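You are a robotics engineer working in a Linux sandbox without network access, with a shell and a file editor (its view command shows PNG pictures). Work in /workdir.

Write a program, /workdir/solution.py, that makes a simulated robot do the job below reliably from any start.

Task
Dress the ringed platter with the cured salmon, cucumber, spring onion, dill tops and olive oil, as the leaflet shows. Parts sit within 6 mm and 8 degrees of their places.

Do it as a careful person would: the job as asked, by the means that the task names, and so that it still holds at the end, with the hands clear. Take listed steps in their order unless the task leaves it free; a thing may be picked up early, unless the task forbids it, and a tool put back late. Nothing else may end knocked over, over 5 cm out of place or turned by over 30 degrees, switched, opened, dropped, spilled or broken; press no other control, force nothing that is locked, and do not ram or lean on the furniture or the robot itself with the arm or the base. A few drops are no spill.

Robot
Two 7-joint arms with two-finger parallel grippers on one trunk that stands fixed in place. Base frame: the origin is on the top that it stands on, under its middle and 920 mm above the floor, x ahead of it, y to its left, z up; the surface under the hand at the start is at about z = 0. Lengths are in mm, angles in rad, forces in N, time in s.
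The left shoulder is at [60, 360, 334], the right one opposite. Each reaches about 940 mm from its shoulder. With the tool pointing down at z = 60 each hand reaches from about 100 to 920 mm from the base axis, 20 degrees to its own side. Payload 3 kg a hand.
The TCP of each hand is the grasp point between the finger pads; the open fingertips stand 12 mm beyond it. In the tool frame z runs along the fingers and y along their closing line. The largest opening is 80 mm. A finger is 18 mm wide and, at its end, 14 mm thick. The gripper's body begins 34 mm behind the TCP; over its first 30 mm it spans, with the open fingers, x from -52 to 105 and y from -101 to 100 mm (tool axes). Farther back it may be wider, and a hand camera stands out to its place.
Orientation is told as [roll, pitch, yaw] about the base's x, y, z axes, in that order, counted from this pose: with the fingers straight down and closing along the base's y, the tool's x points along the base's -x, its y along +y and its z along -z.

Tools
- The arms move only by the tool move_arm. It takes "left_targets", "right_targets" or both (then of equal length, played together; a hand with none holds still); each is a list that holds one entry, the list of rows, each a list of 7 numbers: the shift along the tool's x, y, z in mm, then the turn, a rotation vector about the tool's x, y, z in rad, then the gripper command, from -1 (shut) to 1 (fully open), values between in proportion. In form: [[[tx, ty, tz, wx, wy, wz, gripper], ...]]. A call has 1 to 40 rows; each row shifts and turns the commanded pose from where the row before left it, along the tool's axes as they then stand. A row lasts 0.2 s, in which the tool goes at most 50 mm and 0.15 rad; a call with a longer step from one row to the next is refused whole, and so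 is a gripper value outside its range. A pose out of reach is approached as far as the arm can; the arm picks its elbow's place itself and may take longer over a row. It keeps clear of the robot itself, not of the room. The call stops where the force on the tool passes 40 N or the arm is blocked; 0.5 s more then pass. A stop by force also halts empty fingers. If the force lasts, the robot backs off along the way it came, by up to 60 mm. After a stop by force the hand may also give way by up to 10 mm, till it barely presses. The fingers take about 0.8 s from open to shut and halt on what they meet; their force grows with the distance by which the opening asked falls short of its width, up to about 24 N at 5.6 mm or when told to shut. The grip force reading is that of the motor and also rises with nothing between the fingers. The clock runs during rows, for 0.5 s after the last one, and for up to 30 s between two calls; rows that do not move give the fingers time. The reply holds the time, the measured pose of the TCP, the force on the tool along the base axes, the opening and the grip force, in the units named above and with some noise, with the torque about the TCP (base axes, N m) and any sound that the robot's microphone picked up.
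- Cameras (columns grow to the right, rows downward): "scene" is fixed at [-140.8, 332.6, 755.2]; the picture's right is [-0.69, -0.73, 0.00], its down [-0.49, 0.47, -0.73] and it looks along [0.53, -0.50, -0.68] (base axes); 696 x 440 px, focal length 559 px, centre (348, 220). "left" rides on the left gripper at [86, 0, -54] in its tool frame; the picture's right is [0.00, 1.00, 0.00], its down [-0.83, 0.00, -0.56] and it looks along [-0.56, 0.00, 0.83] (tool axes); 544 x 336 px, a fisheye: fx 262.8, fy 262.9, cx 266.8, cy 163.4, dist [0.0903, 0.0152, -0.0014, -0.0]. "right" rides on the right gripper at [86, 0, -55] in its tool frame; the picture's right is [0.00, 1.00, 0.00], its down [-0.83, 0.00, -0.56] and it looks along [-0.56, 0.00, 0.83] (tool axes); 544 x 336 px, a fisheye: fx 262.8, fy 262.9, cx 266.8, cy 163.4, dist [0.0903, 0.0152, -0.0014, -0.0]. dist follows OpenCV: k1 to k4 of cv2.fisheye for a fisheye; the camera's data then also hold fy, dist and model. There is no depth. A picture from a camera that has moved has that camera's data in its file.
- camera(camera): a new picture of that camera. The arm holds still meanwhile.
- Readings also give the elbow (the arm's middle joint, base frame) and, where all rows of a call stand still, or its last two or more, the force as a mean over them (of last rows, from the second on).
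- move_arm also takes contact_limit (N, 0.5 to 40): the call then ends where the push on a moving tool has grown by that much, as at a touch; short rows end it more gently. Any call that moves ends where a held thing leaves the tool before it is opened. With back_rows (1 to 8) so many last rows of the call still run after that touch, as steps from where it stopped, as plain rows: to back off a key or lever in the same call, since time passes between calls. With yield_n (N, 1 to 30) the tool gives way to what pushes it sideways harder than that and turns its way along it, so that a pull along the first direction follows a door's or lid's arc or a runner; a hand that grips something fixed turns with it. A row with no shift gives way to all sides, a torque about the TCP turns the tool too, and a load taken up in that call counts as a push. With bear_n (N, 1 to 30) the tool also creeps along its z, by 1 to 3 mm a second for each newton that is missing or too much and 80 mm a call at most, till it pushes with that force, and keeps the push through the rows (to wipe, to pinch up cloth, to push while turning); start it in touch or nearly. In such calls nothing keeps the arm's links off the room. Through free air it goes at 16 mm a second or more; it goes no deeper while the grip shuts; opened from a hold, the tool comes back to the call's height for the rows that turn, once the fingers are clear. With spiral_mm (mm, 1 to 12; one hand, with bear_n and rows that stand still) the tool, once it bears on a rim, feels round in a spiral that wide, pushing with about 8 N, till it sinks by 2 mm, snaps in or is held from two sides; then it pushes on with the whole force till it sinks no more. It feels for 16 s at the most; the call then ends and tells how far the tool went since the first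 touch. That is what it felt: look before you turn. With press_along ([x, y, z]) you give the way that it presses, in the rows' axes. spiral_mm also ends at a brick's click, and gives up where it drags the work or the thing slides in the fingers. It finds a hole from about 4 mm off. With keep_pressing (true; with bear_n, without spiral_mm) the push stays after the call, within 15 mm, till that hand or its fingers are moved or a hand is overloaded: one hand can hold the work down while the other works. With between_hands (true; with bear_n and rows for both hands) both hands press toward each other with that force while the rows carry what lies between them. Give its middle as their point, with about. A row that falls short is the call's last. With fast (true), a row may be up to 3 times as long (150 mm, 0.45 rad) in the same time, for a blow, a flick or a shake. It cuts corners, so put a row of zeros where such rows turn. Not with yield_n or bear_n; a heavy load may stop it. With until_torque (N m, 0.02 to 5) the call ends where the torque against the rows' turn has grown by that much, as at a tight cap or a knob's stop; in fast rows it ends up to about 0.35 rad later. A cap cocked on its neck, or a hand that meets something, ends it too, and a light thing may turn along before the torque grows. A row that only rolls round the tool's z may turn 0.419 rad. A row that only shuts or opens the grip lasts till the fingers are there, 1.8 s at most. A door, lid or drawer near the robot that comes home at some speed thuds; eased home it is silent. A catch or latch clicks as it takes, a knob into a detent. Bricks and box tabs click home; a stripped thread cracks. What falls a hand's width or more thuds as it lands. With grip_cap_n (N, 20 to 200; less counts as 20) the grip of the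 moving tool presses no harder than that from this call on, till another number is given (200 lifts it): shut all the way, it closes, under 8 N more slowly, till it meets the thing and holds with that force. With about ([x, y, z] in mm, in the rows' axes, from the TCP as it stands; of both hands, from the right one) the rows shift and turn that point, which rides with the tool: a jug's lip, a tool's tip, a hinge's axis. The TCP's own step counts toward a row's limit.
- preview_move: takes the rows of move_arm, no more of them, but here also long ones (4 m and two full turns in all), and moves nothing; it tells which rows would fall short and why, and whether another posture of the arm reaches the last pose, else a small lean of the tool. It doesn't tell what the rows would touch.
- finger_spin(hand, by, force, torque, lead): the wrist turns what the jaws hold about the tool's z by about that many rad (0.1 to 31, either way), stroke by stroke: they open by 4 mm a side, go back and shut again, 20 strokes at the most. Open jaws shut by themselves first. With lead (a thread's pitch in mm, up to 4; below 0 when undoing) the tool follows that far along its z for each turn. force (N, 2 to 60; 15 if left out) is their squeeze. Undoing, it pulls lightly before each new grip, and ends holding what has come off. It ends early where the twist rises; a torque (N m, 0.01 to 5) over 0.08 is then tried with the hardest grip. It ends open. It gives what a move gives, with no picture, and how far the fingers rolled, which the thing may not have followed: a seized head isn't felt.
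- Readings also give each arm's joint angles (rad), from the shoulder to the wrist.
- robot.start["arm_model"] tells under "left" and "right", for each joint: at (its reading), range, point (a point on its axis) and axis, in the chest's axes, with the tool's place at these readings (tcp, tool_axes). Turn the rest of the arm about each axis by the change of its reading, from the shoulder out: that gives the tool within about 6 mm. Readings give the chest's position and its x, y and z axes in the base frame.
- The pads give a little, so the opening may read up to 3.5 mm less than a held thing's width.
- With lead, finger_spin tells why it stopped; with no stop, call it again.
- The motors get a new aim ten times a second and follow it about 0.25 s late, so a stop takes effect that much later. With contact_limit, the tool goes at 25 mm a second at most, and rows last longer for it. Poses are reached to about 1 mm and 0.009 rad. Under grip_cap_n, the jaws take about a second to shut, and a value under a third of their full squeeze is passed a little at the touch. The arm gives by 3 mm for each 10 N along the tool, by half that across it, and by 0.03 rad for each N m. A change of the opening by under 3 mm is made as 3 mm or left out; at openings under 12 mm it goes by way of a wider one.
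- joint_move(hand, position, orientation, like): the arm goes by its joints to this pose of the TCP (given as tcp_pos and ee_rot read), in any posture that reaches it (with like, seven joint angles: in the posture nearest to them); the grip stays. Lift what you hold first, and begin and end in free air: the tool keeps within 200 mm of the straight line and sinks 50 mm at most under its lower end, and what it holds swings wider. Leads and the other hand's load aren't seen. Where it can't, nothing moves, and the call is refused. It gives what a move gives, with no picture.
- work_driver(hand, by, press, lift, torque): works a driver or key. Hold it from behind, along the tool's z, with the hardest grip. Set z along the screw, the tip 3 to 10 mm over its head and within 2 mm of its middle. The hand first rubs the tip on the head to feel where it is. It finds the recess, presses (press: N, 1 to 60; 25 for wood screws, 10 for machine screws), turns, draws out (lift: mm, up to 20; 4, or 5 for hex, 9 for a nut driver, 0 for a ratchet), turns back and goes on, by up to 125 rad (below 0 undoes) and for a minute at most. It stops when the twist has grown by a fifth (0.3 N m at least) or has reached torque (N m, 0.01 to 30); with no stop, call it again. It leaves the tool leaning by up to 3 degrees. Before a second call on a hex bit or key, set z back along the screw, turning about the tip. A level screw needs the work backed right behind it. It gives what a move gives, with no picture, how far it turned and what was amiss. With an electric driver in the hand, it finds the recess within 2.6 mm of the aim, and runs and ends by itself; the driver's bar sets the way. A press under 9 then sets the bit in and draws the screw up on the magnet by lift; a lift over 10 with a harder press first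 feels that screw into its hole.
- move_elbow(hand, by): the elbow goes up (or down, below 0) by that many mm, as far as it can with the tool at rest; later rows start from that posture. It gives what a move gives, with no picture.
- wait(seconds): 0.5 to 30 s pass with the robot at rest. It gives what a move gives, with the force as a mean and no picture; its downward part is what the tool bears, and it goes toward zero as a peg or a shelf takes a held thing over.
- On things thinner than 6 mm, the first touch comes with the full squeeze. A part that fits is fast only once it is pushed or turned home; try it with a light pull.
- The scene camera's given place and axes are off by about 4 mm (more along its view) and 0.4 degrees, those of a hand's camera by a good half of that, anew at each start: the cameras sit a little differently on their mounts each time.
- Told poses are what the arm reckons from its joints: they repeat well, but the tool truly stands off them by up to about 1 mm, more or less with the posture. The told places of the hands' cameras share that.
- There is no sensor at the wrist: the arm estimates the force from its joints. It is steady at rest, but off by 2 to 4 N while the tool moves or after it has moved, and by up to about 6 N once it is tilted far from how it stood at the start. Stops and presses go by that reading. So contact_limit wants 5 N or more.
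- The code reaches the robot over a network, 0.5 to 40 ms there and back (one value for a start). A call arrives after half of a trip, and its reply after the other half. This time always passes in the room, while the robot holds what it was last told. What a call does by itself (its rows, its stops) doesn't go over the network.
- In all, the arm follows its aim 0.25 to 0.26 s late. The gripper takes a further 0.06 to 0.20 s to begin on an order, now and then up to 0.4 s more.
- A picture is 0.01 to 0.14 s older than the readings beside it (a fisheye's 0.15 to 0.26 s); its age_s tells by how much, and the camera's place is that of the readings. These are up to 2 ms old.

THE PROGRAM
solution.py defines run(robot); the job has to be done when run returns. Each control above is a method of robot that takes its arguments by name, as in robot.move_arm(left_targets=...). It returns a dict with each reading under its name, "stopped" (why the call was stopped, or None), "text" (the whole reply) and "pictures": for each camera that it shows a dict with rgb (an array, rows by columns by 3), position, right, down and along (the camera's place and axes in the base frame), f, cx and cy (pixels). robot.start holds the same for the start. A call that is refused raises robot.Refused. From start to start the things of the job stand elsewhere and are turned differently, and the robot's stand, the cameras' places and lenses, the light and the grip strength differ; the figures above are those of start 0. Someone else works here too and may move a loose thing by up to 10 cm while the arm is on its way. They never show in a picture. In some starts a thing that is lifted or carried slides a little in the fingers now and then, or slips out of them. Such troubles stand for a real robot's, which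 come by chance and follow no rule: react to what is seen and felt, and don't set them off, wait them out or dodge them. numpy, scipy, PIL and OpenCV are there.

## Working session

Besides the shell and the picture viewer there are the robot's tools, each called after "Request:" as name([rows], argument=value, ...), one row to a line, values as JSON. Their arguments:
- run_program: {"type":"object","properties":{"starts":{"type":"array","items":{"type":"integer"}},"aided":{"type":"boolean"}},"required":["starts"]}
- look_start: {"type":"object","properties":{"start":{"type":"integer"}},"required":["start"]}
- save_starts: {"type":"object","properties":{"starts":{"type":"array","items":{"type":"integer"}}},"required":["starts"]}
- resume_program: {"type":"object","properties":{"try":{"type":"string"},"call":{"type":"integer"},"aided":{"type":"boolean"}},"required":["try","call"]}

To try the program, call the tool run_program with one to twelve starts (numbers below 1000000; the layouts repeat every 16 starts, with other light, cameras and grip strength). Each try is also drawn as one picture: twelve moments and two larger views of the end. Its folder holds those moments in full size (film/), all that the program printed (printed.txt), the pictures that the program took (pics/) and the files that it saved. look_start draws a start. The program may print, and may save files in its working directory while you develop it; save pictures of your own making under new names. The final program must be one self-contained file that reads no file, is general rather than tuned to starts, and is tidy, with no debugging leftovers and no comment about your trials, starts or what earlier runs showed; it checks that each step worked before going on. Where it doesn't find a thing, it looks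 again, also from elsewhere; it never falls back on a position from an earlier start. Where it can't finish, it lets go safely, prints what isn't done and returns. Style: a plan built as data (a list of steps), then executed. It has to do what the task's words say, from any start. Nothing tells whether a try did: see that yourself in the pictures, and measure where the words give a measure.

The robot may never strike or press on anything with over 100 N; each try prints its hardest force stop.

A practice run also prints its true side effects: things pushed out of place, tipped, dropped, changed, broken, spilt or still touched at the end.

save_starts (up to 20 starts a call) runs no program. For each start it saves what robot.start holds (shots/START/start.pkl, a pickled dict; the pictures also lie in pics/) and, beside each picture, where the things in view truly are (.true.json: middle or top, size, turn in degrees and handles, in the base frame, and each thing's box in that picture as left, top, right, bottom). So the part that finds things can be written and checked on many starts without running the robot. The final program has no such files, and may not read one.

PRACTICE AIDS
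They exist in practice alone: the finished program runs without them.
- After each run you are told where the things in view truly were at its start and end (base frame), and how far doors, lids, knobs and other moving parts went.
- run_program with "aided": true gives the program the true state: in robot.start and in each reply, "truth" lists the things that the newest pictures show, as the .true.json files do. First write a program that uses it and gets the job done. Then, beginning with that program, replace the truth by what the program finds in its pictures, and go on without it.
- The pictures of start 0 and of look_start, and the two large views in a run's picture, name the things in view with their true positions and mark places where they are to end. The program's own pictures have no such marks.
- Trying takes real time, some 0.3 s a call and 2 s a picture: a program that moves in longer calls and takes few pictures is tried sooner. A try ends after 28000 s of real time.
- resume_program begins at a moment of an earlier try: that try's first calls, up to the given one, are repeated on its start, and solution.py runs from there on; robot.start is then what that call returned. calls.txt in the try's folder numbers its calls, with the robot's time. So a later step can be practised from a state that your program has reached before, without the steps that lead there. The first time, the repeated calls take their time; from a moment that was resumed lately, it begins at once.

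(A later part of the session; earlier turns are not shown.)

```bash
cd /workdir/dev; cat src/20_chain.py src/30_scene.py
```

```text
# ---------------------------------------------------------------- the robot's body

STRETCHED = np.array([0, 0, 0, 0, 0, np.pi, 0])

# Capsules of each link of the right arm, stretched upward, measured from its shoulder.
LINK_CAPSULES = [
    [((0, 0, -334), (0, 0, -260), 72), ((-95, 40, -334), (-95, -40, -334), 60),
     ((-45, 38, -300), (-45, -38, -300), 55)],
    [((0, 0, -220), (0, 0, -150), 58), ((0, 0, -150), (0, -70, 0), 57),
     ((0, -82, 0), (0, 0, 0), 58)],
    [((0, 0, 0), (0, 82, 0), 58), ((0, 70, 0), (0, 0, 150), 57)],
    [((0, 0, 190), (0, 0, 245), 57), ((0, 0, 245), (82, 60, 316), 56)],
    [((82, 0, 316), (82, -62, 316), 55), ((82, -60, 316), (0, 0, 395), 55)],
    [((0, 0, 400), (0, 0, 480), 57), ((0, 30, 510), (0, 85, 600), 38),
     ((0, 85, 600), (0, 90, 680), 38), ((0, 80, 700), (0, 0, 700), 50)],
    [((0, 0, 700), (88, 0, 700), 48), ((88, 0, 738), (88, 0, 670), 46)],
    [((88, 0, 660), (88, 0, 620), 45)],
]
# Capsules of the right hand in its tool frame: body, wrist handle, camera, bracket, cable.
HAND_CAPSULES = [
    ((0, -78, -56), (0, 78, -56), 26), ((0, -78, -84), (0, 78, -84), 28),
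    ((0, -25, -122), (0, -62, -122), 27), ((90, -6, -61), (90, 6, -61), 22),
    ((30, 0, -104), (76, 0, -72), 16), ((-37, 0, -50), (-37, 0, -100), 16),
]
# Sections of a finger: z in the tool frame, half its width, its thickness.
FINGER_SECTIONS = [(12, 9, 14), (5, 9, 15), (-3, 9, 16), (-11, 10, 22), (-20, 10, 27),
                   (-30, 10, 28)]
FINGER = np.array([(x * half, y * thick, z) for z, half, thick in FINGER_SECTIONS
                   for x in (-1, 0, 1) for y in (0, 0.5, 1)])
MAST = beads([((-85, 0, 0), (-95, 0, 1000), 48), ((-60, 0, 120), (40, 0, 120), 52),
              ((0, 0, 0), (0, 0, 60), 60)])


def finger_points(gap):
    """Points that fill the two fingers, in the tool frame."""
    points = FINGER + [0, gap / 2, 0]
    return np.vstack([points, points * [1, -1, 1]])


class Chain:
    """Kinematics and bulk of one arm. Methods take many postures or poses at once."""

    def __init__(self, model, chest):
        self.low, self.high = np.array(model["range"]).T
        self.axes, self.points = unit(model["axis"]), np.array(model["point"]) + chest
        self.rest = np.array(model["at"])
        axes = Rotation.from_matrix(np.array(model["tool_axes"]).T).as_matrix()
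        links = self.links(STRETCHED)
        self.axes = (links[:7, :3, :3] @ self.axes[..., None])[..., 0].round()
        self.points = carried(links[:7], self.points[:, None])[:, 0]
        self.tool = links[7] @ pose(np.array(model["tcp"]) + chest, axes)
        self.rest = STRETCHED
        self.signs = self.axes.sum(1)
        self.shoulder = self.points[0]
        mirror = np.array([1, -np.sign(self.shoulder[1]), 1, 1])
        groups = [beads(group) * mirror + [*self.shoulder, 0] for group in LINK_CAPSULES]
        self.hand = beads(HAND_CAPSULES) * mirror
        fingers = [((0, -26, 2), (0, 26, 2), 13), ((0, -40, -20), (0, 40, -20), 14)]
        hand = beads(HAND_CAPSULES + fingers) * mirror
        groups.append(np.c_[carried(self.tool, hand[:, :3]), hand[:, 3]])
        self.groups = groups
        self.owner = np.concatenate([[k] * len(group) for k, group in enumerate(groups)])
        self.radii = np.concatenate(groups)[:, 3]

    def joint(self, k, angle):
        rotation = turn(self.axes[k], angle - self.rest[k])
        return pose(self.points[k] - rotation @ self.points[k], rotation)

    def links(self, q):
        frames = [np.broadcast_to(np.eye(4), q.shape[:-1] + (4, 4))]
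        for k in range(7):
            frames.append(frames[-1] @ self.joint(k, q[..., k]))
        return np.stack(frames, -3)

    def tool_pose(self, q):
        return self.links(q)[..., 7, :, :] @ self.tool

    def balls(self, q):
        links = self.links(q)
        return np.concatenate([carried(links[..., min(k, 7), :, :], group[:, :3])
                               for k, group in enumerate(self.groups)], -2)

    def leeway(self, q):
        """How far the joint nearest to an end of its range is from it."""
        return np.minimum(q - self.low, self.high - q).min(-1)

    def own_gap(self, balls):
        """The least gap between links of this arm that can meet."""
        gaps = []
        for near, far in ((self.owner <= 2, self.owner >= 5), (self.owner == 5, self.owner == 8)):
            gaps.append(ball_gap(balls[..., near, :], self.radii[near],
                                 balls[..., far, :], self.radii[far]))
        return np.minimum(gaps[0], gaps[1] + 15)

    def postures(self, targets):
        """All postures that reach each target, for a range of the last joint's angle.

        Returns the postures and, for each, the number of its target.
        """
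        shoulder, elbow, wrist = self.shoulder, self.points[3], self.points[4]
        q7 = np.linspace(self.low[6] + 0.1, self.high[6] - 0.1, 72)
        link6 = targets[:, None] @ inverse(self.tool) @ inverse(self.joint(6, q7))
        seen = carried(inverse(link6), shoulder[None])[..., 0, :] - wrist
        upper, lower = shoulder - elbow, wrist - elbow
        cosine = (upper @ upper + lower @ lower - norm(seen) ** 2) / (2 * norm(upper) * norm(lower))
        q4 = 2 * np.pi - angle_between(upper, lower) - np.arccos(np.clip(cosine, -1, 1))
        wanted = carried(self.joint(3, -q4), shoulder[None])[..., 0, :] - wrist
        ratio = wanted[..., 2] / np.maximum(np.hypot(seen[..., 0], seen[..., 2]), 1e-9)
        reached = (np.abs(cosine) < 0.985) & (np.abs(ratio) < 1)
        found = []
        for bend in (-1, 1):
            a6 = bend * np.arccos(np.clip(ratio, -1, 1)) - np.arctan2(seen[..., 0], seen[..., 2])
            r6 = turn(self.axes[5], a6)
            bent = (r6 @ seen[..., None])[..., 0]
            a5 = np.arctan2(wanted[..., 1], wanted[..., 0]) - np.arctan2(bent[..., 1], bent[..., 0])
            r = link6[..., :3, :3] @ np.swapaxes(turn(self.axes[3], q4) @ turn(UP, a5) @ r6, -1, -2)
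            for way in (-1, 1):
                found.append(np.stack([
                    self.signs[0] * np.arctan2(way * r[..., 1, 2], way * r[..., 0, 2]),
                    way * np.arccos(np.clip(r[..., 2, 2], -1, 1)),
                    self.signs[2] * np.arctan2(way * r[..., 2, 1], -way * r[..., 2, 0]),
                    q4, self.signs[4] * a5, a6 + np.pi, q7 + 0 * q4], -1))
        middle = (self.low + self.high) / 2
        q = (np.stack(found, 2) - middle + np.pi) % (2 * np.pi) - np.pi + middle
        valid = reached[..., None] & (self.leeway(q) > 0.04)
        return q[valid], np.nonzero(valid)[0]

    def follow(self, q, shift, steps):
        """The postures on a straight move of the tool, by the least motion of the joints.

        Returns them as (n, steps + 1, 7), and whether each move stays within reach.
        """
        start = self.tool_pose(q)
        track, good = [q], np.ones(len(q), bool)
        for k in range(1, steps + 1):
            aim = shifted(start, shift * k / steps)
            for _ in range(3):
                links = self.links(q)
                tool = links[:, 7] @ self.tool
                axes = (links[:, :7, :3, :3] @ self.axes[..., None])[..., 0]
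                arms = tool[:, None, :3, 3] - carried(links[:, :7], self.points[:, None])[:, :, 0]
                columns = np.concatenate([np.cross(axes, arms) / 1000, axes], -1)
                twist = np.cross(tool[:, :3, :3], aim[:, :3, :3], axis=1).sum(-1) / 2
                error = np.concatenate([(aim - tool)[:, :3, 3] / 1000, twist], -1)
                square = np.swapaxes(columns, 1, 2) @ columns + 1e-5 * np.eye(6)
                q = q + (columns @ np.linalg.solve(square, error[..., None]))[..., 0]
            rate = np.abs(q - track[-1]).max(-1) * steps / np.maximum(norm(shift), 1)
            good &= (norm(error) < 1e-3) & (self.leeway(q) > 0.04) & (rate < 0.014)
            track.append(q)
        return np.stack(track, 1), good
# ---------------------------------------------------------------- the things on the counter

# The opening at which the pads touch a part, by how much they close further to hold it
# unharmed, and between which forces it is held well.
Pinch = namedtuple("Pinch", "width bite least most", defaults=[np.inf])


@dataclass(frozen=True)
class Kind:
    """A kind of part. All are round; heights run along the axis from the lower end."""
    name: str
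    colour: str
    bulk: tuple       # cylinders (from, to, radius) that enclose it
    outline: tuple    # circles (height, radius) that span what the cameras measure
    handle: tuple     # the heights between which the pads may hold it
    pinch: Pinch
    rim: tuple = ()   # height, radius and width of a bright band on its top
    crown: tuple = ()  # circles that span its leaves

    @property
    def height(self):
        return self.bulk[-1][1]

    @property
    def radius(self):
        return self.bulk[-1][2]

    @property
    def slender(self):
        return len(self.bulk) > 1


OIL = Kind("olive oil dish", "yellow", ((0, 27, 24.5),), ((17, 21.0), (27, 21.8)),
           (10, 27), Pinch(48.0, 3.0, 2.0), rim=(27, 23.2, 2.0))
CUP = Kind("cucumber cup", "green", ((0, 26, 23),), ((0, 22.8), (25.7, 22.8)),
           (8, 26), Pinch(46.0, 3.0, 2.0), rim=(25.7, 20.0, 6.0))
CURL = Kind("cucumber curl", "green", ((0, 27, 22.5),), ((0, 21.5), (25, 21.5)),
            (8, 25), Pinch(44.5, 3.8, 2.0))
SALMON = Kind("salmon roll", "red", ((0, 30, 14),), ((0, 13.2), (27, 13.4)),
              (3, 28), Pinch(27.5, 0.8, 1.5))
ONION = Kind("spring onion brush", "green", ((0, 48, 6.5), (48, 64, 9)), ((0, 5.6), (41, 5.4)),
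             (38, 58), Pinch(12.8, 2.3, 2.0), crown=((41, 5.4), (60, 8)))
DILL = Kind("dill top", "green", ((0, 40, 2.5), (40, 52, 9), (52, 72, 15)), ((0, 2.0), (38, 2.0)),
            (52, 66), Pinch(32.8, 1.3, 3.0, 12.0), crown=((38, 2), (58, 13), (67, 10)))


@dataclass(eq=False)
class Part:
    kind: Kind
    foot: np.ndarray
    axis: np.ndarray
    belly: np.ndarray = field(default_factory=lambda: np.zeros(3))  # the way to its heavy side
    step: tuple = None       # the step of the plan that it fulfils where it is
    inspected: bool = False  # it has been looked at from close by
    failures: int = 0        # how often it could not be taken

    def at(self, height):
        return self.foot + self.axis * height

    @property
    def middle(self):
        return self.at(self.kind.height / 2)

    @property
    def tilt(self):
        return angle_between(self.axis, UP)

    @property
    def frame(self):
        return pose(self.foot, swing(UP, self.axis))

    def moved(self, frame):
        return Part(self.kind, carried(frame, self.foot[None])[0], frame[:3, :3] @ self.axis,
                    frame[:3, :3] @ self.belly)

    def balls(self):
        return beads([(self.at(a + min(r, b - a) / 2), self.at(b - min(r, b - a) / 2), r)
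                      for a, b, r in self.kind.bulk])

    def distance(self, points):
        height = (points - self.foot) @ self.axis
        across = norm(points - self.foot - height[..., None] * self.axis)
        return np.min([prism_distance(across - r, np.abs(height - (a + b) / 2) - (b - a) / 2)
                       for a, b, r in self.kind.bulk], 0)


PLATTER_RADIUS, PLATTER_RIM, PLATTER_FLOOR = 115.3, 14.0, 9.0
RING_CIRCLE, RING_RADIUS, RING_TOP = 68.0, 29.0, 12.0
BOARD_TOP, PLATE_TOP = 8.0, 28.0
RACK_SIZE, RACK_FLOOR = np.array([200.0, 44.0, 22.0]), 5.0
RACK_HOLES = np.arange(-80, 81, 32)
LEAFLET_SIZE = np.array([135.0, 420.0, 265.0])
WORK_WIDTH = 400.0
MAP_CORNER, MAP_CELL, MAP_SHAPE = np.array([60.0, -780.0]), 3.0, (250, 440)


def map_points(height):
    cells = MAP_CORNER + MAP_CELL * np.stack(np.indices(MAP_SHAPE), -1)
    return np.dstack([cells, np.full(MAP_SHAPE, float(height))])


def map_lookup(grid, points):
    index = np.moveaxis((points[..., :2] - MAP_CORNER) / MAP_CELL, -1, 0)
    return ndimage.map_coordinates(grid, index, order=1, mode="nearest")


@dataclass
class Scene:
    """What is known of the counter."""
    platter: np.ndarray = None   # frame under its middle, x toward the ring nearest the leaflet
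    platter_radius: float = PLATTER_RADIUS
    leaflet: np.ndarray = None   # frame at the middle of its lower edge, x toward its back
    rack: np.ndarray = None      # frame under its middle, x along it
    boards: np.ndarray = field(  # map of the signed distance from the cutting boards
        default_factory=lambda: np.full(MAP_SHAPE, 200.0))
    bare: np.ndarray = None      # map of how far the bare counter extends round each cell
    unknown: float = 270.0       # the height up to which things may stand that are not mapped yet
    columns: list = field(default_factory=list)
    plates: list = field(default_factory=list)
    parts: list = field(default_factory=list)

    def loose_parts(self, kind=None):
        return [part for part in self.parts if part.step is None and kind in (None, part.kind)]

    def discs(self):
        return [(self.platter[:2, 3], PLATTER_RADIUS, PLATTER_RIM)] + self.plates

    def in_work_area(self, points):
        return np.abs(points[..., 1] - self.platter[1, 3] - 40) < WORK_WIDTH

    def support(self, points):
        """The height of the surface under each point."""
        height = np.where(map_lookup(self.boards, points) < 0, BOARD_TOP, 0.0)
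        on_platter = norm(points[..., :2] - self.platter[:2, 3]) < PLATTER_RADIUS
        return np.where(on_platter, PLATTER_FLOOR, height)

    def leaflet_distance(self, points):
        x, y, z = np.moveaxis(carried(inverse(self.leaflet), points), -1, 0)
        depth, width, height = LEAFLET_SIZE
        off_face = (z * depth - x * height) / np.hypot(depth, height)
        return prism_distance(np.abs(y) - width / 2 - 6, np.maximum(off_face, z - height))

    def leaflet_outline(self):
        corners = LEAFLET_SIZE * np.array([(0, -0.5, 0), (0, 0.5, 0), (1, 0.5, 1), (1, -0.5, 1)])
        sides = np.linspace(corners, np.roll(corners, -1, 0), 20, axis=1)
        return carried(self.leaflet, sides.reshape(-1, 3))

    def rack_distance(self, points):
        if self.rack is None:
            return np.full(points.shape[:-1], np.inf)
        across = rectangle_distance(carried(inverse(self.rack), points), RACK_SIZE)
        return prism_distance(across, points[..., 2] - RACK_SIZE[2])

    def column_distance(self, points):
        """Distance of each point from the columns that carry the robot's shoulders."""
        across = np.min([norm(points[..., :2] - column) for column in self.columns], 0)
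        z = points[..., 2]
        return prism_distance(across - np.interp(z, (90, 150), (72, 58)), z - 390)

    def may_hold_part(self, points):
        return self.in_work_area(points) & (self.leaflet_distance(points) > 8)

    def has_room_for(self, part):
        """Whether the part can be where it seems to be: in no other, and above the counter."""
        upper = part.at(0.75 * part.kind.height)[None]
        return (min(part.foot[2], upper[0, 2]) > -5
                and all(other.distance(upper)[0] > 0 for other in self.parts if other is not part))

    def hides(self, points, eye, but=()):
        """Whether a part, the rack or the platter's rings stand between each point and the eye."""
        steps = np.array([0, 2, 5, 9, 14, 20, 27, 35, 44, 54, 65, 77])
        line = points[:, None] + unit(eye - points)[:, None] * steps[:, None]
        hidden = (self.support(points) == PLATTER_FLOOR) & (points[:, 2] < RING_TOP + 1)
        for part in self.parts:
            if part not in but and (norm(points - part.middle) < 120).any():
                hidden |= (part.distance(line) < 1.5).any(1)
        return hidden | (self.rack_distance(line) < 1).any(1)

    def distance(self, points, but=()):
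        """Signed distance of each point from everything known, except the parts in `but`."""
        z = points[..., 2]
        if self.leaflet is None:
            return z - self.unknown
        unseen = prism_distance(WORK_WIDTH + 150 - np.abs(points[..., 1] - self.platter[1, 3]),
                                z - 290)
        result = np.minimum(self.leaflet_distance(points) - 6, unseen)
        low = points[z < 190]
        height = low[:, 2]
        gaps = [height - self.unknown,
                prism_distance(map_lookup(self.boards, low), height - BOARD_TOP)]
        gaps += [prism_distance(norm(low[:, :2] - middle) - radius, height - top)
                 for middle, radius, top in self.discs()]
        gaps = np.min(gaps + [self.rack_distance(low)], 0)
        for part in self.parts:
            if part not in but:
                x, y, _ = part.middle
                near = np.flatnonzero((np.abs(low[:, 0] - x) < 130) & (np.abs(low[:, 1] - y) < 130))
                gaps[near] = np.minimum(gaps[near], part.distance(low[near]))
        result[z < 190] = np.minimum(result[z < 190], gaps)
        return result
```

```bash
cd /workdir/dev; cat src/60_arm.py
```

```text
# ---------------------------------------------------------------- moving an arm

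BODY_MARGIN = 33.0    # what the robot keeps between its own links
ROOM_MARGIN = 18.0    # kept from the things on the counter while travelling
TRAVEL_FLOOR = 50.0   # nothing travels lower than this
TOUCH_FORCE = 6.0
JOINT_WEIGHTS = np.array([1.0, 1.0, 1.0, 1.0, 0.7, 0.7, 0.45])
EASY_POSTURE = np.array([0, -0.3, 0, 2.3, 0, 1.1, 0])


def spill_room(tools, load):
    """By how many more degrees the load may tilt in each tool pose."""
    if load is None or load.kind is not OIL:
        return np.full(tools.shape[:-2], 180.0)
    return 9 - angle_between(tools[..., :3, :3] @ load.axis, UP) / DEG


class Arm:
    """One arm of the robot: its readings, its moves and the checks before them."""

    def __init__(self, robot, side, scene):
        self.robot, self.side, self.scene = robot, side, scene
        self.other = None
        self.load = None   # the part in the fingers, in the tool frame
        self.opening = 80.0       # the opening that frees that part
        self.error = np.zeros(3)  # how far the tool was last seen to stand off its reading
        self.shunned = []  # tool poses at which a grasp went wrong
        self.claimed = []  # postures that the other arm has to leave free
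        start = robot.start
        self.chain = Chain(start["arm_model"][side], np.array(start["chest position"]))
        scene.columns.append(self.chain.shoulder[:2])
        self.read(start)
        self.asked_gap = min(self.gap, 80.0)
        self.lens = Lens(start["pictures"][side])
        self.mount = inverse(self.tool) @ camera_pose(start["pictures"][side])
        self.fixtures = np.vstack([MAST, [*start["pictures"]["scene"]["position"], 25]])
        self.parked = EASY_POSTURE + [0, -0.25, 0, 0, 0, 0.25, 0]
        self.parked[0] = 0.8 * self.chain.signs[0] * np.sign(self.chain.shoulder[1])
        self.random = np.random.default_rng(0)

    def read(self, reply):
        turned = Rotation.from_euler("xyz", reply[f"{self.side}_ee_rot"]).as_matrix()
        self.tool = pose(reply[f"{self.side}_tcp_pos"], turned @ DOWNWARD)
        self.q = np.array(reply[f"{self.side}_joint angles"])
        self.gap = reply[f"{self.side}_finger_gap"]
        self.grip_force = reply[f"{self.side}_grip_force"]
        return reply

    # -- checks

    def other_balls(self, *postures):
        """The bulk of the rest of the robot, with the other arm in all of the postures."""
        chain = self.other.chain
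        return np.vstack([np.c_[chain.balls(q), chain.radii] for q in postures] + [self.fixtures])

    def body_gap(self, q, *other_postures):
        """The least gap between this arm and the rest of the robot, for each posture."""
        chain, rest = self.chain, self.other_balls(*other_postures)
        balls = chain.balls(q)
        moving = chain.owner >= 2
        return np.minimum(chain.own_gap(balls),
                          ball_gap(balls[..., moving, :], chain.radii[moving],
                                   rest[:, :3], rest[:, 3]))

    def column_gap(self, tools):
        hand = self.chain.hand
        return (self.scene.column_distance(carried(tools, hand[:, :3])) - hand[:, 3]).min(-1)

    def link_gap(self, q):
        """The least gap between the links behind the hand and the things on the counter."""
        links = (self.chain.owner >= 3) & (self.chain.owner <= 7)
        gaps = self.scene.distance(self.chain.balls(q)[..., links, :]) - self.chain.radii[links]
        return gaps.min(-1)

    def hand_gaps(self, tools, opening, but=()):
        """The least gaps of the fingers and of the hand's body, for each tool pose."""
        hand = self.chain.hand
        fingers = self.scene.distance(carried(tools, finger_points(opening)), but)
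        body = self.scene.distance(carried(tools, hand[:, :3]), but) - hand[:, 3]
        return fingers.min(-1), body.min(-1)

    def fits_at(self, tool):
        """Whether the wrist and the hand's body are clear in a tool pose near the present one."""
        wrist = (self.chain.owner >= 5) & (self.chain.owner <= 7)
        balls = carried(tool @ inverse(self.tool), self.chain.balls(self.q)[wrist])
        gaps = self.scene.distance(balls) - self.chain.radii[wrist]
        return min(gaps.min(), self.hand_gaps(tool, self.opening)[1]) > 0

    def travel_room(self, tools, load, but=()):
        """By how much the hand and its load exceed the room that they need to travel."""
        fingers = beads([((0, -46, 0), (0, 46, 0), 13)])
        balls = np.vstack([self.chain.hand, fingers] + ([load.balls()] if load else []))
        points = carried(tools, balls[:, :3])
        room = np.minimum(self.scene.distance(points, but) - ROOM_MARGIN,
                          points[..., 2] - TRAVEL_FLOOR)
        return (room - balls[:, 3]).min(-1)

    def headroom(self):
        """How far the hand can sink before it or its load meets something."""
        drops = np.arange(0.0, 600.0)
        balls = np.vstack([self.chain.hand, self.load.balls()])
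        tools = shifted(self.tool, -drops[:, None] * UP)
        gaps = (self.scene.distance(carried(tools, balls[:, :3])) - balls[:, 3]).min(-1)
        return drops[np.argmax(np.minimum(gaps, self.hand_gaps(tools, self.opening)[0]) < 2)]

    def slack(self, q):
        """By how much each posture exceeds all margins for travelling."""
        tools = self.chain.tool_pose(q)
        return np.stack([self.body_gap(q, self.other.q, *self.other.claimed) - BODY_MARGIN,
                         self.link_gap(q) - ROOM_MARGIN, self.travel_room(tools, self.load),
                         spill_room(tools, self.load)], -1)

    def ranked_postures(self, tools, costs, near):
        """Postures for the tool poses, the handiest first, in batches of (postures, numbers)."""
        for best in batches(np.argsort(costs)[:min(1000, np.isfinite(costs).sum())], 250):
            q, index = self.chain.postures(tools[best])
            way = norm((q - near) * JOINT_WEIGHTS)
            strain = 0.5 * np.abs(q[:, 2]) + 0.25 * np.abs(q[:, 4])
            strain += 3 * np.maximum(0.35 - self.chain.leeway(q), 0)
            for batch in batches(np.argsort(costs[best[index]] + 0.5 * way + strain)[:4000], 40):
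                yield q[batch], best[index[batch]]

    # -- travelling by the joints

    def route(self, goal):
        """Postures that lead to the goal by straight joint moves, or None."""
        floor = np.minimum(self.slack(np.array([self.q, goal])).min(0) - 2, -2)

        def passable(a, b):
            q = np.linspace(a, b, 3 + int(norm((b - a) * JOINT_WEIGHTS) / 0.04))
            path = self.chain.tool_pose(q)[:, :3, 3]
            stray = norm(path - np.linspace(path[0], path[-1], len(path))).max()
            sink = min(path[0, 2], path[-1, 2]) - path[:, 2].min()
            return stray < 150 and sink < 30 and (self.slack(q) > floor).all()

        if passable(self.q, goal):
            return [goal]
        ends = np.array([self.q, goal])
        outward = unit((self.chain.tool_pose(ends)[:, :3, 3] - self.chain.shoulder) * [1, 1, 0])
        nodes = [ends, EASY_POSTURE[None]]
        for shift in (UP * 120, UP * 60 + outward * 120):
            raised = self.chain.follow(ends, shift, 3)[0][:, 1:]
            nodes.append(np.linspace(raised[0], raised[1], 5).reshape(-1, 7))
        nodes = np.vstack(nodes)
        spread = self.random.uniform(0.05, 0.5, (400, 1)) * self.random.normal(size=(400, 7))
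        extra = np.vstack([nodes[2:], self.level_postures(ends),
                           nodes[self.random.integers(len(nodes), size=400)] + spread])
        extra = extra[self.chain.leeway(extra) > 0.08]
        nodes = np.vstack([ends] + [q[(self.slack(q) > 0).all(-1)] for q in batches(extra, 30)])
        lengths = norm((nodes[:, None] - nodes) * JOINT_WEIGHTS)
        costs = lengths + 0.15 * lengths ** 2 + 0.3
        costs[0, 1] = costs[1, 0] = np.inf
        checked = set()
        for _ in range(400):
            total, before = dijkstra(costs, indices=0, return_predecessors=True)
            if np.isinf(total[1]):
                break
            path = [1]
            while path[0] != 0:
                path.insert(0, before[path[0]])
            for a, b in zip(path, path[1:]):
                if (a, b) not in checked and not passable(nodes[a], nodes[b]):
                    costs[a, b] = costs[b, a] = np.inf
                    break
                checked.add((a, b))
            else:
                return list(nodes[path[1:]])
        return None

    def level_postures(self, ends):
        """Postures above the way between two others, with the tool tilted as at its end."""
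        between = ends[0] + self.random.uniform(size=(40, 1)) * (ends[1] - ends[0])
        tools, upward = self.chain.tool_pose(between), self.chain.tool_pose(ends[1])[2, :3]
        level = [swing(rotation @ upward, UP) @ rotation for rotation in tools[:, :3, :3]]
        spins = turn(UP, self.random.uniform(-1.45, 1.45, 40) ** 3)
        places = tools[:, :3, 3] + self.random.uniform((0, -40, 10), (90, 40, 80), (40, 3))
        q, index = self.chain.postures(pose(places, spins @ level))
        return q[np.argsort(norm((q - between[index]) * JOINT_WEIGHTS))[:160:2]]

    def joint_move(self, q, halvings=3):
        """Go to the posture in one move, or in shorter ones where the robot refuses that."""
        tool = self.chain.tool_pose(q)
        angles = Rotation.from_matrix(tool[:3, :3] @ DOWNWARD).as_euler("xyz")
        try:
            reply = self.robot.joint_move(hand=self.side, position=tool[:3, 3].tolist(),
                                          orientation=angles.tolist(), like=q.tolist())
        except self.robot.Refused as refusal:
            if not halvings:
                raise Setback(f"the {self.side} arm refused a move: {refusal}") from None
            self.joint_move((self.q + q) / 2, halvings - 1)
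            self.joint_move(q, halvings - 1)
        else:
            if self.read(reply)["stopped"]:
                raise Setback(f"the {self.side} arm {reply['stopped']}")

    def travel(self, goal):
        route = self.route(goal)
        if route is None:
            raise Setback(f"no clear way for the {self.side} arm")
        for q in route:
            self.joint_move(q)

    def travel_to_any(self, tools, costs):
        """Go to the handiest of the tool poses that is clear, and return its number."""
        setback, tries = Setback(f"no clear posture for the {self.side} arm"), 0
        roomy = (self.travel_room(tools, self.load) > 4) & (self.column_gap(tools) > BODY_MARGIN)
        hand, rest = self.chain.hand[::2], self.other_balls(self.other.q, *self.other.claimed)
        for batch in batches(np.flatnonzero(roomy), 200):
            gaps = ball_gap(carried(tools[batch], hand[:, :3]), hand[:, 3], rest[:, :3], rest[:, 3])
            roomy[batch] = gaps > BODY_MARGIN + 6
        for q, index in self.ranked_postures(tools, np.where(roomy, costs, np.inf), self.q):
            clear = np.flatnonzero((self.slack(q) > 4).all(-1))
            if len(clear):
                try:
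                    self.travel(q[clear[0]])
                    return index[clear[0]]
                except Setback as reason:
                    setback, tries = reason, tries + 1
                    if tries == 3:
                        break
        raise setback

    def park(self):
        """Go high up to the arm's own side, unless it is there."""
        if np.abs(self.q - self.parked).max() > 0.2:
            self.travel(self.parked)

    def take_the_floor(self):
        """Get the other arm out of the way."""
        try:
            self.other.park()
        except Setback:
            self.park()
            self.other.park()

    # -- straight moves and the grip

    def rows(self, target):
        """Rows for a straight move from where the tool is."""
        change = inverse(self.tool) @ target
        spin = rotation_vector(change[:3, :3])
        count = int(np.clip(np.ceil(max(norm(change[:3, 3]) / 5, norm(spin) / 0.05)), 1, 40))
        return [[*(rotation_matrix(-spin * k / count) @ change[:3, 3] / count).tolist(),
                 *(spin / count).tolist(), self.asked_gap / 40 - 1] for k in range(count)]

    def play(self, rows, **options):
        return self.read(self.robot.move_arm(**{f"{self.side}_targets": [rows]}, **options))

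    def move(self, target):
        """Go straight to the target, unless a touch stops the tool twice at the same place.

        Returns by how much the tool stays short of it.
        """
        short = np.inf
        for _ in range(5):
            stopped = self.play(self.rows(target), contact_limit=TOUCH_FORCE)["stopped"]
            before, short = short, norm((target - self.tool)[:3, 3])
            if short < (1.5 if stopped else 0.4) or short > before - 1.5:
                break
        return short

    def set_gap(self, gap):
        self.asked_gap = float(np.clip(gap, 0, 80))
        self.play([[0, 0, 0, 0, 0, 0, self.asked_gap / 40 - 1]])

    def squeeze(self, holds):
        """Close on a part, each time a little further, till the fingers hold it.

        The jaws press hard once the opening asked lies a millimetre under the one they reach.
        """
        width, bite, least, most = holds.pinch
        gap = width - bite
        for _ in range(30):
            self.set_gap(gap)
            if least < self.grip_force < most:
                self.asked_gap = min(gap, self.gap + 0.8)
                return
            if self.grip_force >= most:
                gap += 0.5
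            else:
                gap = min(gap - 0.2, self.gap - (0.7 if self.grip_force > 0.25 else 1.0))
            if gap < width / 2:
                break
            self.set_gap(min(holds.opening, gap + 11))
        self.set_gap(holds.opening)
        raise Setback("the fingers found nothing to hold")

    def has_grip(self):
        if self.grip_force < 1:
            self.read(self.robot.wait(seconds=0.5))
        return self.grip_force > 0.6

    def check_grip(self):
        if not self.has_grip():
            raise Setback("it has slipped out of the fingers")

    # -- looking

    def look(self):
        self.read(self.robot.wait(seconds=0.5))
        picture = self.robot.camera(camera=self.side)["pictures"][self.side]
        own = self.chain.owner <= 5
        bodies = np.vstack([np.c_[self.chain.balls(self.q), self.chain.radii][own],
                            self.other_balls(self.other.q)])
        return View(picture, self.lens, self.tool, self.gap, bodies)

    def look_down(self, eye, bearing):
        """A picture straight down from `eye`, its long side about along the bearing."""
        options = [(side + off, lean) for side in (-90, 90) for off in (-30, 0, 30)
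                   for lean in (38, 25)]
        rotations = np.array([attitude(bearing + yaw * DEG, lean * DEG) for yaw, lean in options])
        costs = np.array([abs(abs(yaw) - 90) / 20 - lean / 10 for yaw, lean in options])
        self.travel_to_any(pose(eye - rotations @ self.mount[:3, 3], rotations), costs)
        return self.look()

    def look_at(self, target, distance, slant, unlike=(), toward=()):
        self.go_to_see(target, distance, slant, unlike, toward)
        return self.look()

    def go_to_see(self, target, distance, slant, unlike, toward):
        """Aim the camera at the target from about that far, and about `slant` off the vertical.

        It looks from another side than the views in `unlike`, and by preference from
        one of the sides in `toward`.
        """
        options = [(heading(side * DEG), step) for side in range(0, 360, 20) for step in range(7)]
        sides, steps = (np.array(column) for column in zip(*options))
        slants = np.interp(steps, (0, 4), (slant, max(slant, 58 * DEG)))[:, None]
        lines = np.sin(slants) * sides + np.cos(slants) * UP
        eyes = target + lines * (distance * (1 + 0.12 * steps))[:, None]
        costs = 1.2 * steps
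        if len(toward):
            costs += 4 * np.min([angle_between(sides, side) for side in toward], 0) ** 2
        for view in unlike:
            costs += 9 * np.maximum(1.3 * slant - angle_between(lines, view.eye - target), 0)
        sight = target + np.linspace(0.3, 1, 12)[:, None] * (eyes - target)[:, None]
        costs += 20 * (self.scene.column_distance(sight).min(-1) < 25)
        hand = self.other.chain.hand
        costs += 6 * (ball_gap(sight, 0, carried(self.other.tool, hand[:, :3]), hand[:, 3]) < 10)
        if self.scene.leaflet is not None:
            costs += 20 * (self.scene.leaflet_distance(sight).min(-1) < 10)
            aimed_at = [part for part in self.scene.parts if norm(part.middle - target) < 20]
            near = target + circle(12, -3, 6)
            costs += [4 * self.scene.hides(near, eye, aimed_at).mean() for eye in eyes]
        turns = [(attitude(yaw * DEG, lean * DEG), abs(lean) / 80)
                 for yaw in range(0, 360, 20) for lean in range(-48, 49, 16)]
        rotations = np.array([rotation for rotation, _ in turns])
        tools = pose(eyes[:, None] - rotations @ self.mount[:3, 3], rotations)
        spot = self.lens.project(carried(inverse(tools @ self.mount), target[None])[..., 0, :])
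        off = norm((spot - self.lens.centre - (0, 5)) / (190, 85))
        costs = costs[:, None] + [cost for _, cost in turns] + off ** 2
        self.travel_to_any(tools[off < 1], costs[off < 1])
```

```bash
cd /workdir/dev; cat src/70_grasp.py src/80_lookout.py
```

```text
# ---------------------------------------------------------------- choosing a grasp

FINGER_MARGIN, HAND_MARGIN = 1.0, 4.0

# A tool pose, the posture at the free point above it, and the way from that pose to that point.
Approach = namedtuple("Approach", "tool posture way cost")
# Tool poses in a part's frame with their costs, how to close on it, and the opening that passes it.
Holds = namedtuple("Holds", "frames costs pinch opening")
# How a hand takes a part, and for which goal.
Grasp = namedtuple("Grasp", "arm approach holds goal cost")


def side_holds(kind, span, pinch, spare, pitches, offsets):
    """Holds that close across a part's axis, between the two heights of `span`."""
    low, high = span
    pitch, height, offset = (grid.ravel() for grid in np.meshgrid(
        np.array(pitches) * DEG, np.arange(high + 6, low + 4, -2.7), offsets))
    frames = pose(np.c_[offset, 0 * offset, height], attitude(0, pitch))
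    x, _, z = np.moveaxis(carried(inverse(frames), UP * np.arange(low, high + 1)[:, None]), -1, 0)
    contact = ((np.abs(x) < 8) & (z > -7.5) & (z < 10)).sum(-1)
    costs = 3 * ramp(contact, 15, 0) + np.abs(offset) / 5
    if kind.slender:
        costs += np.abs(height - (low + high) / 2) / 6
    hand = beads(HAND_CAPSULES)
    room = Part(kind, np.zeros(3), UP).distance(carried(frames, hand[:, :3])) - hand[:, 3]
    keep = (contact >= 6) & (room.min(-1) > 5)
    return Holds(frames[keep], costs[keep], pinch, pinch.width + spare)


def seating_holds(kind):
    """Holds that leave a part's lower end free and in sight."""
    if kind.slender:
        return side_holds(kind, kind.handle, kind.pinch, 14.0, range(-54, 19, 6), range(-4, 5, 2))
    return side_holds(kind, kind.handle, kind.pinch, 10.0, range(-60, 61, 6), range(-8, 9, 4))


def handle_holds(kind):
    return side_holds(kind, kind.handle, kind.pinch, 10.0, range(-90, 91, 6), range(-8, 9, 4))


def head_holds(kind):
    """Holds that close on a bushy head, also askew to the stem."""
    middle = pose(np.mean(kind.handle) * UP - UP)
    options = [(pitch * DEG, skew * DEG, short) for pitch in np.r_[-114:-41:12, 42:115:12]
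               for skew in (0, -25, 25, -45, 45) for short in (0, 2, 4, 6)]
    frames = [middle @ pose(rotation=attitude(0, pitch) @ turn(UP, skew)) @ pose(-short * UP)
              for pitch, skew, short in options]
    costs = [2 * skew ** 2 + (short / 4) ** 2 for _, skew, short in options]
    pinch = kind.pinch._replace(width=kind.pinch.width + 2)
    return Holds(np.array(frames), np.array(costs), pinch, pinch.width + 5)


def stem_holds(kind):
    """Holds on the bare stem of a slender part."""
    height, radius = kind.outline[-1]
    return side_holds(kind, (height - 22, height), Pinch(2 * radius, 0.6, 1.2), 7.0,
                      np.r_[-114:-41:12, 42:115:12], np.r_[-9.5:-3:1.5, 0, 3.5:10:1.5])


def end_holds(kind):
    """Holds that close on the two ends of a round part."""
    axes = np.array([[0, 1, 0], [0, 0, 1], [1, 0, 0.0]]).T
    shifts = np.array([(-short, aside, kind.height / 2 - 0.5)
                       for short in range(0, 13, 3) for aside in range(-9, 10, 3)])
    frames = np.concatenate([pose(shifts, axes), pose(shifts, axes @ turn(UP, np.pi))])
    pinch = kind.pinch._replace(width=kind.height + 1)
    return Holds(frames, 2 + norm(frames[:, :2, 3]) / 7, pinch, kind.height + 10.0)


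def centred(load):
    """A part in the tool frame, as the closing fingers have pushed it between them."""
    height = np.clip((4 * UP - load.foot) @ load.axis, 0, load.kind.height)
    if abs(load.axis[1]) > 0.9:
        height = load.kind.height / 2
    return replace(load, foot=load.foot - load.at(height) * [0, 1, 0])


def clearance_costs(arm, tools, opening, but):
    """A cost for the narrowness round each tool pose; infinite where the hand does not fit."""
    costs = np.full(len(tools), np.inf)
    lowest = carried(tools, finger_points(opening))[..., 2].min(-1)
    fits = np.flatnonzero(lowest > FINGER_MARGIN)
    fits = fits[arm.column_gap(tools[fits]) > BODY_MARGIN - 3]
    if len(fits):
        fingers, body = arm.hand_gaps(tools[fits], opening, but)
        costs[fits] = np.where((fingers > FINGER_MARGIN) & (body > HAND_MARGIN),
                               1.2 * ramp(fingers, 4, 1) + 0.8 * ramp(body, 16, 4), np.inf)
    return costs


def find_approach(arm, tools, costs, opening, load_of, but, start=None):
    """The cheapest of the tool poses that the arm can reach in a straight move, or None.

    If the arm is to bring the load along, `start` is the posture that it comes from.
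    """
    for q, index in arm.ranked_postures(tools, costs, EASY_POSTURE if start is None else start):
        free = (arm.body_gap(q, arm.other.parked) > BODY_MARGIN) & (arm.link_gap(q) > 8)
        if start is not None:
            room = spill_room(arm.chain.tool_pose(np.linspace(start, q, 5)), load_of(tools[0]))
            free &= room.min(0) > np.minimum(room[0], 0) - 1
        for posture, k in list(zip(q[free], index[free]))[::4]:
            tool, load = tools[k], load_of(tools[k])
            rise = unit(UP - tool[2, 1] * tool[:3, 1])
            for way in [rise] + [-tool[:3, 2]] * int(arm.column_gap(tool) < 80):
                lengths = np.arange(55, 140, 10)
                room = arm.travel_room(shifted(tool, way * lengths[:, None]), load, but)
                way = way * lengths[np.argmax(room > 0)]
                (track,), (good,) = arm.chain.follow(posture[None], way, 5)
                passing = shifted(tool, way * np.array([0.1, 0.25, 0.5, 0.75])[:, None])
                if (good and room.max() > 0
                        and arm.body_gap(track, arm.other.parked).min() > BODY_MARGIN
                        and np.isfinite(clearance_costs(arm, passing, opening, but)).all()):
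                    strain = 3 * max(0.35 - arm.chain.leeway(track).min(), 0)
                    return Approach(tool, track[-1], way, costs[k] + strain)
    return None


@dataclass
class Seat:
    """A goal: the part stands upright with its foot at a point, so deep in what receives it."""
    foot: np.ndarray
    depth: float
    facing: np.ndarray = None  # where its heavy side should be
    cost = 0.0

    def tools(self, arm, load, count=36):
        """Tool poses that bring the load there, and the cost of each.

        Those are cheap in which the two hands' cameras can look at it across each other.
        """
        upright = swing(DOWNWARD @ load.axis, UP) @ DOWNWARD
        rotations = turn(UP, np.arange(count) * 2 * np.pi / count) @ upright
        tools = pose(self.foot - rotations @ load.foot, rotations)
        watched_from = unit((arm.other.chain.shoulder - self.foot) * [1, 1, 0])
        crossing = np.abs(rotations[:, :, 1] @ watched_from)
        in_the_way = ramp(-rotations[:, :, 2] @ watched_from, 0.1, 0.6)
        costs = lean_costs(tools) + 1.5 * ramp(crossing, 0.85, 0.3) + 3 * in_the_way
        if self.facing is not None:
            costs += 8 * ramp(rotations @ load.belly @ self.facing, 0.75, -1)
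        return tools, costs


@dataclass
class Stopover:
    """A goal: the part stands or lies on a free spot, from where it is easier to take."""
    spots: np.ndarray
    standing: bool
    cost = 5.0

    def tools(self, arm, load, count=12):
        kind = load.kind
        leans = np.arange(-42, 43, 3) * DEG
        tilts = angle_between(attitude(0, leans) @ load.axis, UP)
        resting = 0 if self.standing else (78 if kind is DILL else 90) * DEG
        fall = np.abs(tilts - resting)
        costs = np.where(fall < 22 * DEG, (fall / (12 * DEG)) ** 2 + (leans / 0.7) ** 2, np.inf)
        best = np.argsort(costs)[:4]
        rotations = attitude(np.arange(count)[:, None] * 2 * np.pi / count, leans[best])
        corners = np.vstack([circle(radius, height, 16)
                             for height, radius in kind.outline + kind.crown])
        corners = carried(pose(rotation=rotations) @ load.frame, corners)
        under = (rotations @ load.middle) * [1, 1, 0] + (corners[..., 2:].min(-2) - 0.7) * UP
        spots = self.spots[:count // 4]
        tools = pose(spots[:, None, None] - under, rotations)
        behind = carried(tools, load.at(180)[None])[..., 0, :] * [1, 1, 0] + 150 * UP
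        room = np.minimum(arm.scene.leaflet_distance(behind), (behind - arm.chain.shoulder)[..., 0])
        costs = costs[best] + 0.3 * np.arange(len(spots))[:, None, None] + 3 * ramp(room, 170, 80)
        return tools.reshape(-1, 4, 4), costs.ravel()


def free_spots(arm, part):
    """Level spots with room all round that are handy for the arm, the best first."""
    scene = arm.scene
    cells = map_points(0)[::3, ::3].reshape(-1, 3)
    cells[:, 2] = scene.support(cells)
    level = np.maximum(-map_lookup(scene.boards, cells), map_lookup(scene.bare, cells) - 10)
    room = [scene.rack_distance(cells), scene.leaflet_distance(cells)]
    room += [norm(cells[:, :2] - middle) - radius + 15 for middle, radius, _ in scene.discs()]
    room += [other.distance(cells + 15 * UP) for other in scene.parts if other is not part]
    room = np.min(room, 0)
    reach = norm((cells - arm.chain.shoulder)[:, :2])
    need = part.kind.height / 2 + 12
    score = np.minimum(room, 100) + np.minimum(level, need + 15) - np.abs(reach - 430) / 6
    score[(level < need) | (room < need + 12) | (reach < 270)] = -np.inf
    score[(cells[:, 0] < arm.chain.shoulder[0] + 130) | ~scene.in_work_area(cells)] = -np.inf
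    spots = []
    while len(spots) < 3 and np.isfinite(score.max()):
        spots.append(cells[score.argmax()])
        score[norm(cells - spots[-1]) < 70] = -np.inf
    return np.reshape(spots, (-1, 3))


def find_delivery(arm, posture, load, opening, goal, but=()):
    """How the arm brings a load from that posture to the goal, or None."""
    tools, costs = goal.tools(arm, load)
    drops = np.repeat([0.5, 2.5, 4.5, 7], len(tools))
    tools = shifted(np.tile(tools, (4, 1, 1)), drops[:, None] * UP)
    costs = np.tile(costs, 4) + drops + clearance_costs(arm, tools, opening, but)
    return find_approach(arm, tools, costs, opening, lambda tool: load, but, posture)


def lean_costs(tools):
    return (angle_between(tools[..., :3, 2], -UP) / (45 * DEG)) ** 2


def find_grasp(arm, part, holds, goal):
    """How the arm takes the part so that it can bring it to the goal, or None."""
    level = unit(np.cross(UP, part.axis + [1e-6, 0, 0]))
    frame = pose(part.foot, np.c_[np.cross(level, part.axis), level, part.axis])
    spins = np.r_[-60:61:5, 120:241:5] if part.tilt > 60 * DEG else np.arange(0, 360, 15)
    tools = frame @ pose(rotation=turn(UP, spins * DEG)) @ holds.frames[:, None]
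    costs = holds.costs[:, None] + lean_costs(tools) + 4 * np.abs(tools[..., 2, 1])
    if part.kind is DILL and part.tilt < 60 * DEG:
        costs += 2 * (tools[..., :3, 1] @ part.belly) ** 2
    costs[angle_between(tools[..., :3, 2], -UP) > 66 * DEG] = np.inf
    for tool in arm.shunned:
        if norm(tool[:3, 3] - part.middle) < part.kind.height:
            costs += 3 * ramp(np.abs(tools[..., :3, :3] - tool[:3, :3]).max((-1, -2)), 0.5, 0.1)

    def load_of(tool):
        return part.moved(inverse(tool))

    totals, opening = np.full(costs.shape, np.inf), holds.opening
    waiting = [k for k in np.argsort(costs.min(1)) if np.isfinite(costs[k].min())]
    for _ in range(8):
        while waiting and costs[waiting[0]].min() < totals.min() + 1:
            k = waiting.pop(0)
            tried = np.isfinite(costs[k])
            taking = clearance_costs(arm, tools[k, tried], opening, [part])
            if np.isfinite(taking).any():
                ends, end_costs = goal.tools(arm, load_of(tools[k, 0]), 12)
                giving = end_costs + clearance_costs(arm, ends, opening, [part])
                totals[k, tried] = costs[k, tried] + taking + giving.min(initial=np.inf)
        approach = find_approach(arm, tools.reshape(-1, 4, 4), totals.ravel(), opening, load_of,
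                                 [part])
        if approach is None:
            totals[:] = np.inf
        elif find_delivery(arm, approach.posture, load_of(approach.tool), opening, goal, [part]):
            return Grasp(arm, approach, holds, goal, approach.cost + goal.cost)
        else:
            axes = inverse(tools[:, 0])[:, :3, :3] @ part.axis
            totals[angle_between(axes, load_of(approach.tool).axis) < 8 * DEG] = np.inf
    return None


def plan_grasp(arms, part, seat):
    """The best way to take the part: straight to its seat, or else by way of a free spot."""
    kind, best = part.kind, None
    any_side = handle_holds(kind)
    options = [(seating_holds(kind), None)]
    if kind is DILL:
        options += [(head_holds(kind), False), (stem_holds(kind), False)]
    elif kind is ONION:
        options += [(any_side, False), (end_holds(kind), False)]
    else:
        options += [(any_side, True)]
        options += [(any_side, False), (end_holds(kind), False)] * int(part.tilt > 45 * DEG)
    for holds, standing in options:
        for arm in arms:
            if best is None or best.cost > (3 if standing is None else Stopover.cost + 1):
                goal = seat if standing is None else Stopover(free_spots(arm, part), standing)
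                grasp = find_grasp(arm, part, holds, goal)
                if grasp and (best is None or grasp.cost + 0.5 < best.cost):
                    best = grasp
        if best and best.goal is not seat or best and standing:
            break
    if best is None:
        raise Setback(f"no hand can take the {kind.name} where it is")
    return best
# ---------------------------------------------------------------- keeping track of the counter

SURVEY_HEIGHT, SWEEP_HEIGHT = 440.0, 290.0
# Where to look for the platter: ahead of the robot first, then farther to the sides.
SURVEY_SPOTS = [[(480, -400), (340, -280), (480, -130), (340, 20)],
                [(480, 150), (340, 280), (340, -560)]]
# Where to look for the parts, counted from the platter.
SWEEP_SPOTS = [(130, -280), (-70, -330), (-40, -200), (130, -100), (-80, -10), (130, 80),
               (-100, 170), (170, 260), (-60, 330), (200, 370)]


class Lookout:
    """Maps the counter with the hand cameras and keeps the map up to date."""

    def __init__(self, arms, scene):
        self.arms, self.scene = arms, scene
        self.sweeps = 0
        self.platter_lost = False

    def survey(self):
        arm, scene, views = self.arms[0], self.scene, []
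        arm.take_the_floor()
        for spots in SURVEY_SPOTS:
            views += self.views_down([(x, y, SURVEY_HEIGHT) for x, y in spots], 90 * DEG)
            if self.find_platter(views):
                break
        else:
            raise Setback("the ringed platter is not to be seen")
        self.sweep(views)
        scene.unknown = 0.0

    def views_down(self, eyes, bearing):
        """Pictures straight down from as many of the places as a hand can reach."""
        views = []
        for eye in eyes:
            for arm in self.arms:
                with suppress(Setback):
                    arm.take_the_floor()
                    views.append(arm.look_down(np.array(eye, float), bearing))
                    break
        return views

    def find_platter(self, views):
        """Enter the platter and the leaflet in the scene, and tell whether they were found."""
        scene = self.scene
        for middle, _ in sorted(find_discs(views), key=lambda disc: abs(disc[1] - PLATTER_RADIUS)):
            for arm in self.arms:
                arm.lens.white = platter_white(views, middle)
            leaflet = find_leaflet(views, middle)
            if leaflet is not None:
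                scene.platter, scene.leaflet, scene.unknown = pose(middle), leaflet, DILL.height
                if self.calibrate(views):
                    return True
        return False

    def calibrate(self, survey):
        """Calibrate both cameras on the disc taken for the platter; tell whether it has rings."""
        scene, views = self.scene, list(survey)
        for arm in self.arms[::-1]:
            arm.take_the_floor()
            own = []
            for distance, slant in ((270, 15), (200, 35), (200, 35), (220, 30)):
                target = scene.platter[:3, 3] + PLATTER_RIM * UP
                with suppress(Setback):
                    own.append(arm.look_at(target, distance, slant * DEG, own[1:]))
            views += own
        lenses = [arm.lens for arm in self.arms if any(view.lens is arm.lens for view in views)]
        middle, scene.platter_radius = fit_rim(views, scene.platter[:3, 3], lenses)
        for lens in lenses:
            lens.white = platter_white([view for view in views if view.lens is lens], middle)
        for view in views:
            view.masks.clear()
        clearness, bearing = ring_pattern(views[len(survey):], middle)
        scene.platter = pose(middle, turn(UP, bearing))
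        return clearness > 0.04

    def sweep(self, earlier=()):
        """Look over the whole counter, from other places each time, and map it anew."""
        scene = self.scene
        middle = scene.platter[:3, 3] + 30 * min(self.sweeps, 1) * heading(2.4 * self.sweeps)
        self.sweeps += 1
        views = self.views_down([middle + (x, y, SWEEP_HEIGHT) for x, y in SWEEP_SPOTS], 0)
        views += earlier
        scene.rack = find_rack(views, scene)
        map_surfaces(views, scene)
        self.review(views, (90, middle[1] - 370), (760, middle[1] + 440))

    def review(self, views, low, high):
        """Between two corners, forget the loose parts that are gone and enter the new ones."""
        scene = self.scene
        for part in scene.loose_parts():
            inside = (part.middle[:2] > low).all() and (part.middle[:2] < high).all()
            if inside and is_gone(part, best_views(views, part.middle), scene):
                scene.parts.remove(part)
        find_parts(views, scene, low, high)

    def views_of(self, point, distance, slant, sides):
        """A picture of the point for each entry of `sides`, which lists the sides to prefer."""
        views = []
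        right, left = self.arms
        far = norm(point - right.chain.shoulder) > norm(point - left.chain.shoulder) + 130
        for toward in sides:
            for arm in (left, right) if right.load or far and not left.load else (right, left):
                with suppress(Setback):
                    arm.take_the_floor()
                    views.append(arm.look_at(point, distance, slant, views, toward))
                    break
        if len(views) < 2:
            raise Setback("no camera gets a look at a place")
        return views

    def platter_views(self, arms):
        """A picture from each of the hands where it is, set right by the platter's rim."""
        views = [arm.look() for arm in arms]
        errors = [register(view, self.scene) for view in views]
        for arm, error in zip(arms, errors):
            arm.error = np.zeros(3) if error is None else error
        self.platter_lost = len(views) > 1 and all(error is None for error in errors)
        if self.platter_lost:
            raise Setback("the platter is not where it was")
        return views

    def views_round(self, point, distance=200):
        """Pictures of a point on the platter from three sides, set right by its rim."""
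        views = self.views_of(point, distance, 45 * DEG, [()] * 3)
        for view in views:
            register(view, self.scene)
        return views

    def find_platter_again(self):
        scene, old = self.scene, self.scene.platter
        views = self.views_of(old[:3, 3], 330, 20 * DEG, [()] * 3)
        for middle, _ in find_discs(views):
            if norm(middle - old[:3, 3]) < 150:
                scene.platter = pose(middle, turn(UP, ring_pattern(views, middle)[1]))
                self.platter_lost = False
        for part in set(scene.parts) - set(scene.loose_parts()):
            part.foot = part.moved(scene.platter @ inverse(old)).foot

    def look_over_platter(self):
        """Take back the steps whose parts are no longer on the platter."""
        views = self.views_round(self.scene.platter[:3, 3] + 30 * UP, 260)
        for part in self.scene.parts:
            if part.step and is_gone(part, views, self.scene):
                part.step = None

    def search_round(self, point):
        views = self.views_of(point * [1, 1, 0], 240, 28 * DEG, [()] * 4)
        self.review(views, point[:2] - 150, point[:2] + 150)

    def inspect(self, part):
        """Look closely at where the part was; return the part that is there now, or None."""
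        scene, middle = self.scene, part.middle
        views = self.views_of(middle, 175, 32 * DEG, [()] * 3)
        scene.parts.remove(part)
        self.review(views, middle[:2] - 125, middle[:2] + 125)
        found = min(scene.loose_parts(), key=lambda other: norm(other.middle - middle), default=None)
        if found is None or norm(found.middle - middle) > 20:
            if is_gone(part, views, scene) or not measure(part, views, scene):
                return None
            scene.parts.append(found := part)
        found.inspected, found.failures = True, part.failures
        if found.kind is SALMON and found.tilt > 60 * DEG:
            views = self.views_of(middle, 150, 55 * DEG, [[found.axis], [-found.axis]])
            turned = flat_end_down(found, views)
            found.foot, found.axis = turned.foot, turned.axis
        return found

    def inspect_lookalikes(self, kind):
        for part in self.scene.loose_parts():
            alike = (part.kind.colour, part.kind.slender) == (kind.colour, kind.slender)
            if alike and not part.inspected and part in self.scene.parts:
                self.inspect(part)
            if self.scene.loose_parts(kind):
                return

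    def find(self, kind, near):
        """A loose part of the kind, freshly measured."""
        searches = [self.sweep, lambda: self.inspect_lookalikes(kind)]
        for _ in range(10):
            loose = self.scene.loose_parts(kind)
            if loose:
                part = self.inspect(min(loose, key=lambda p: (p.failures, norm(p.middle - near))))
                if part and part.kind is kind:
                    return part
            elif searches:
                searches.pop(0)()
        raise Setback(f"no {kind.name} is to be seen")
```

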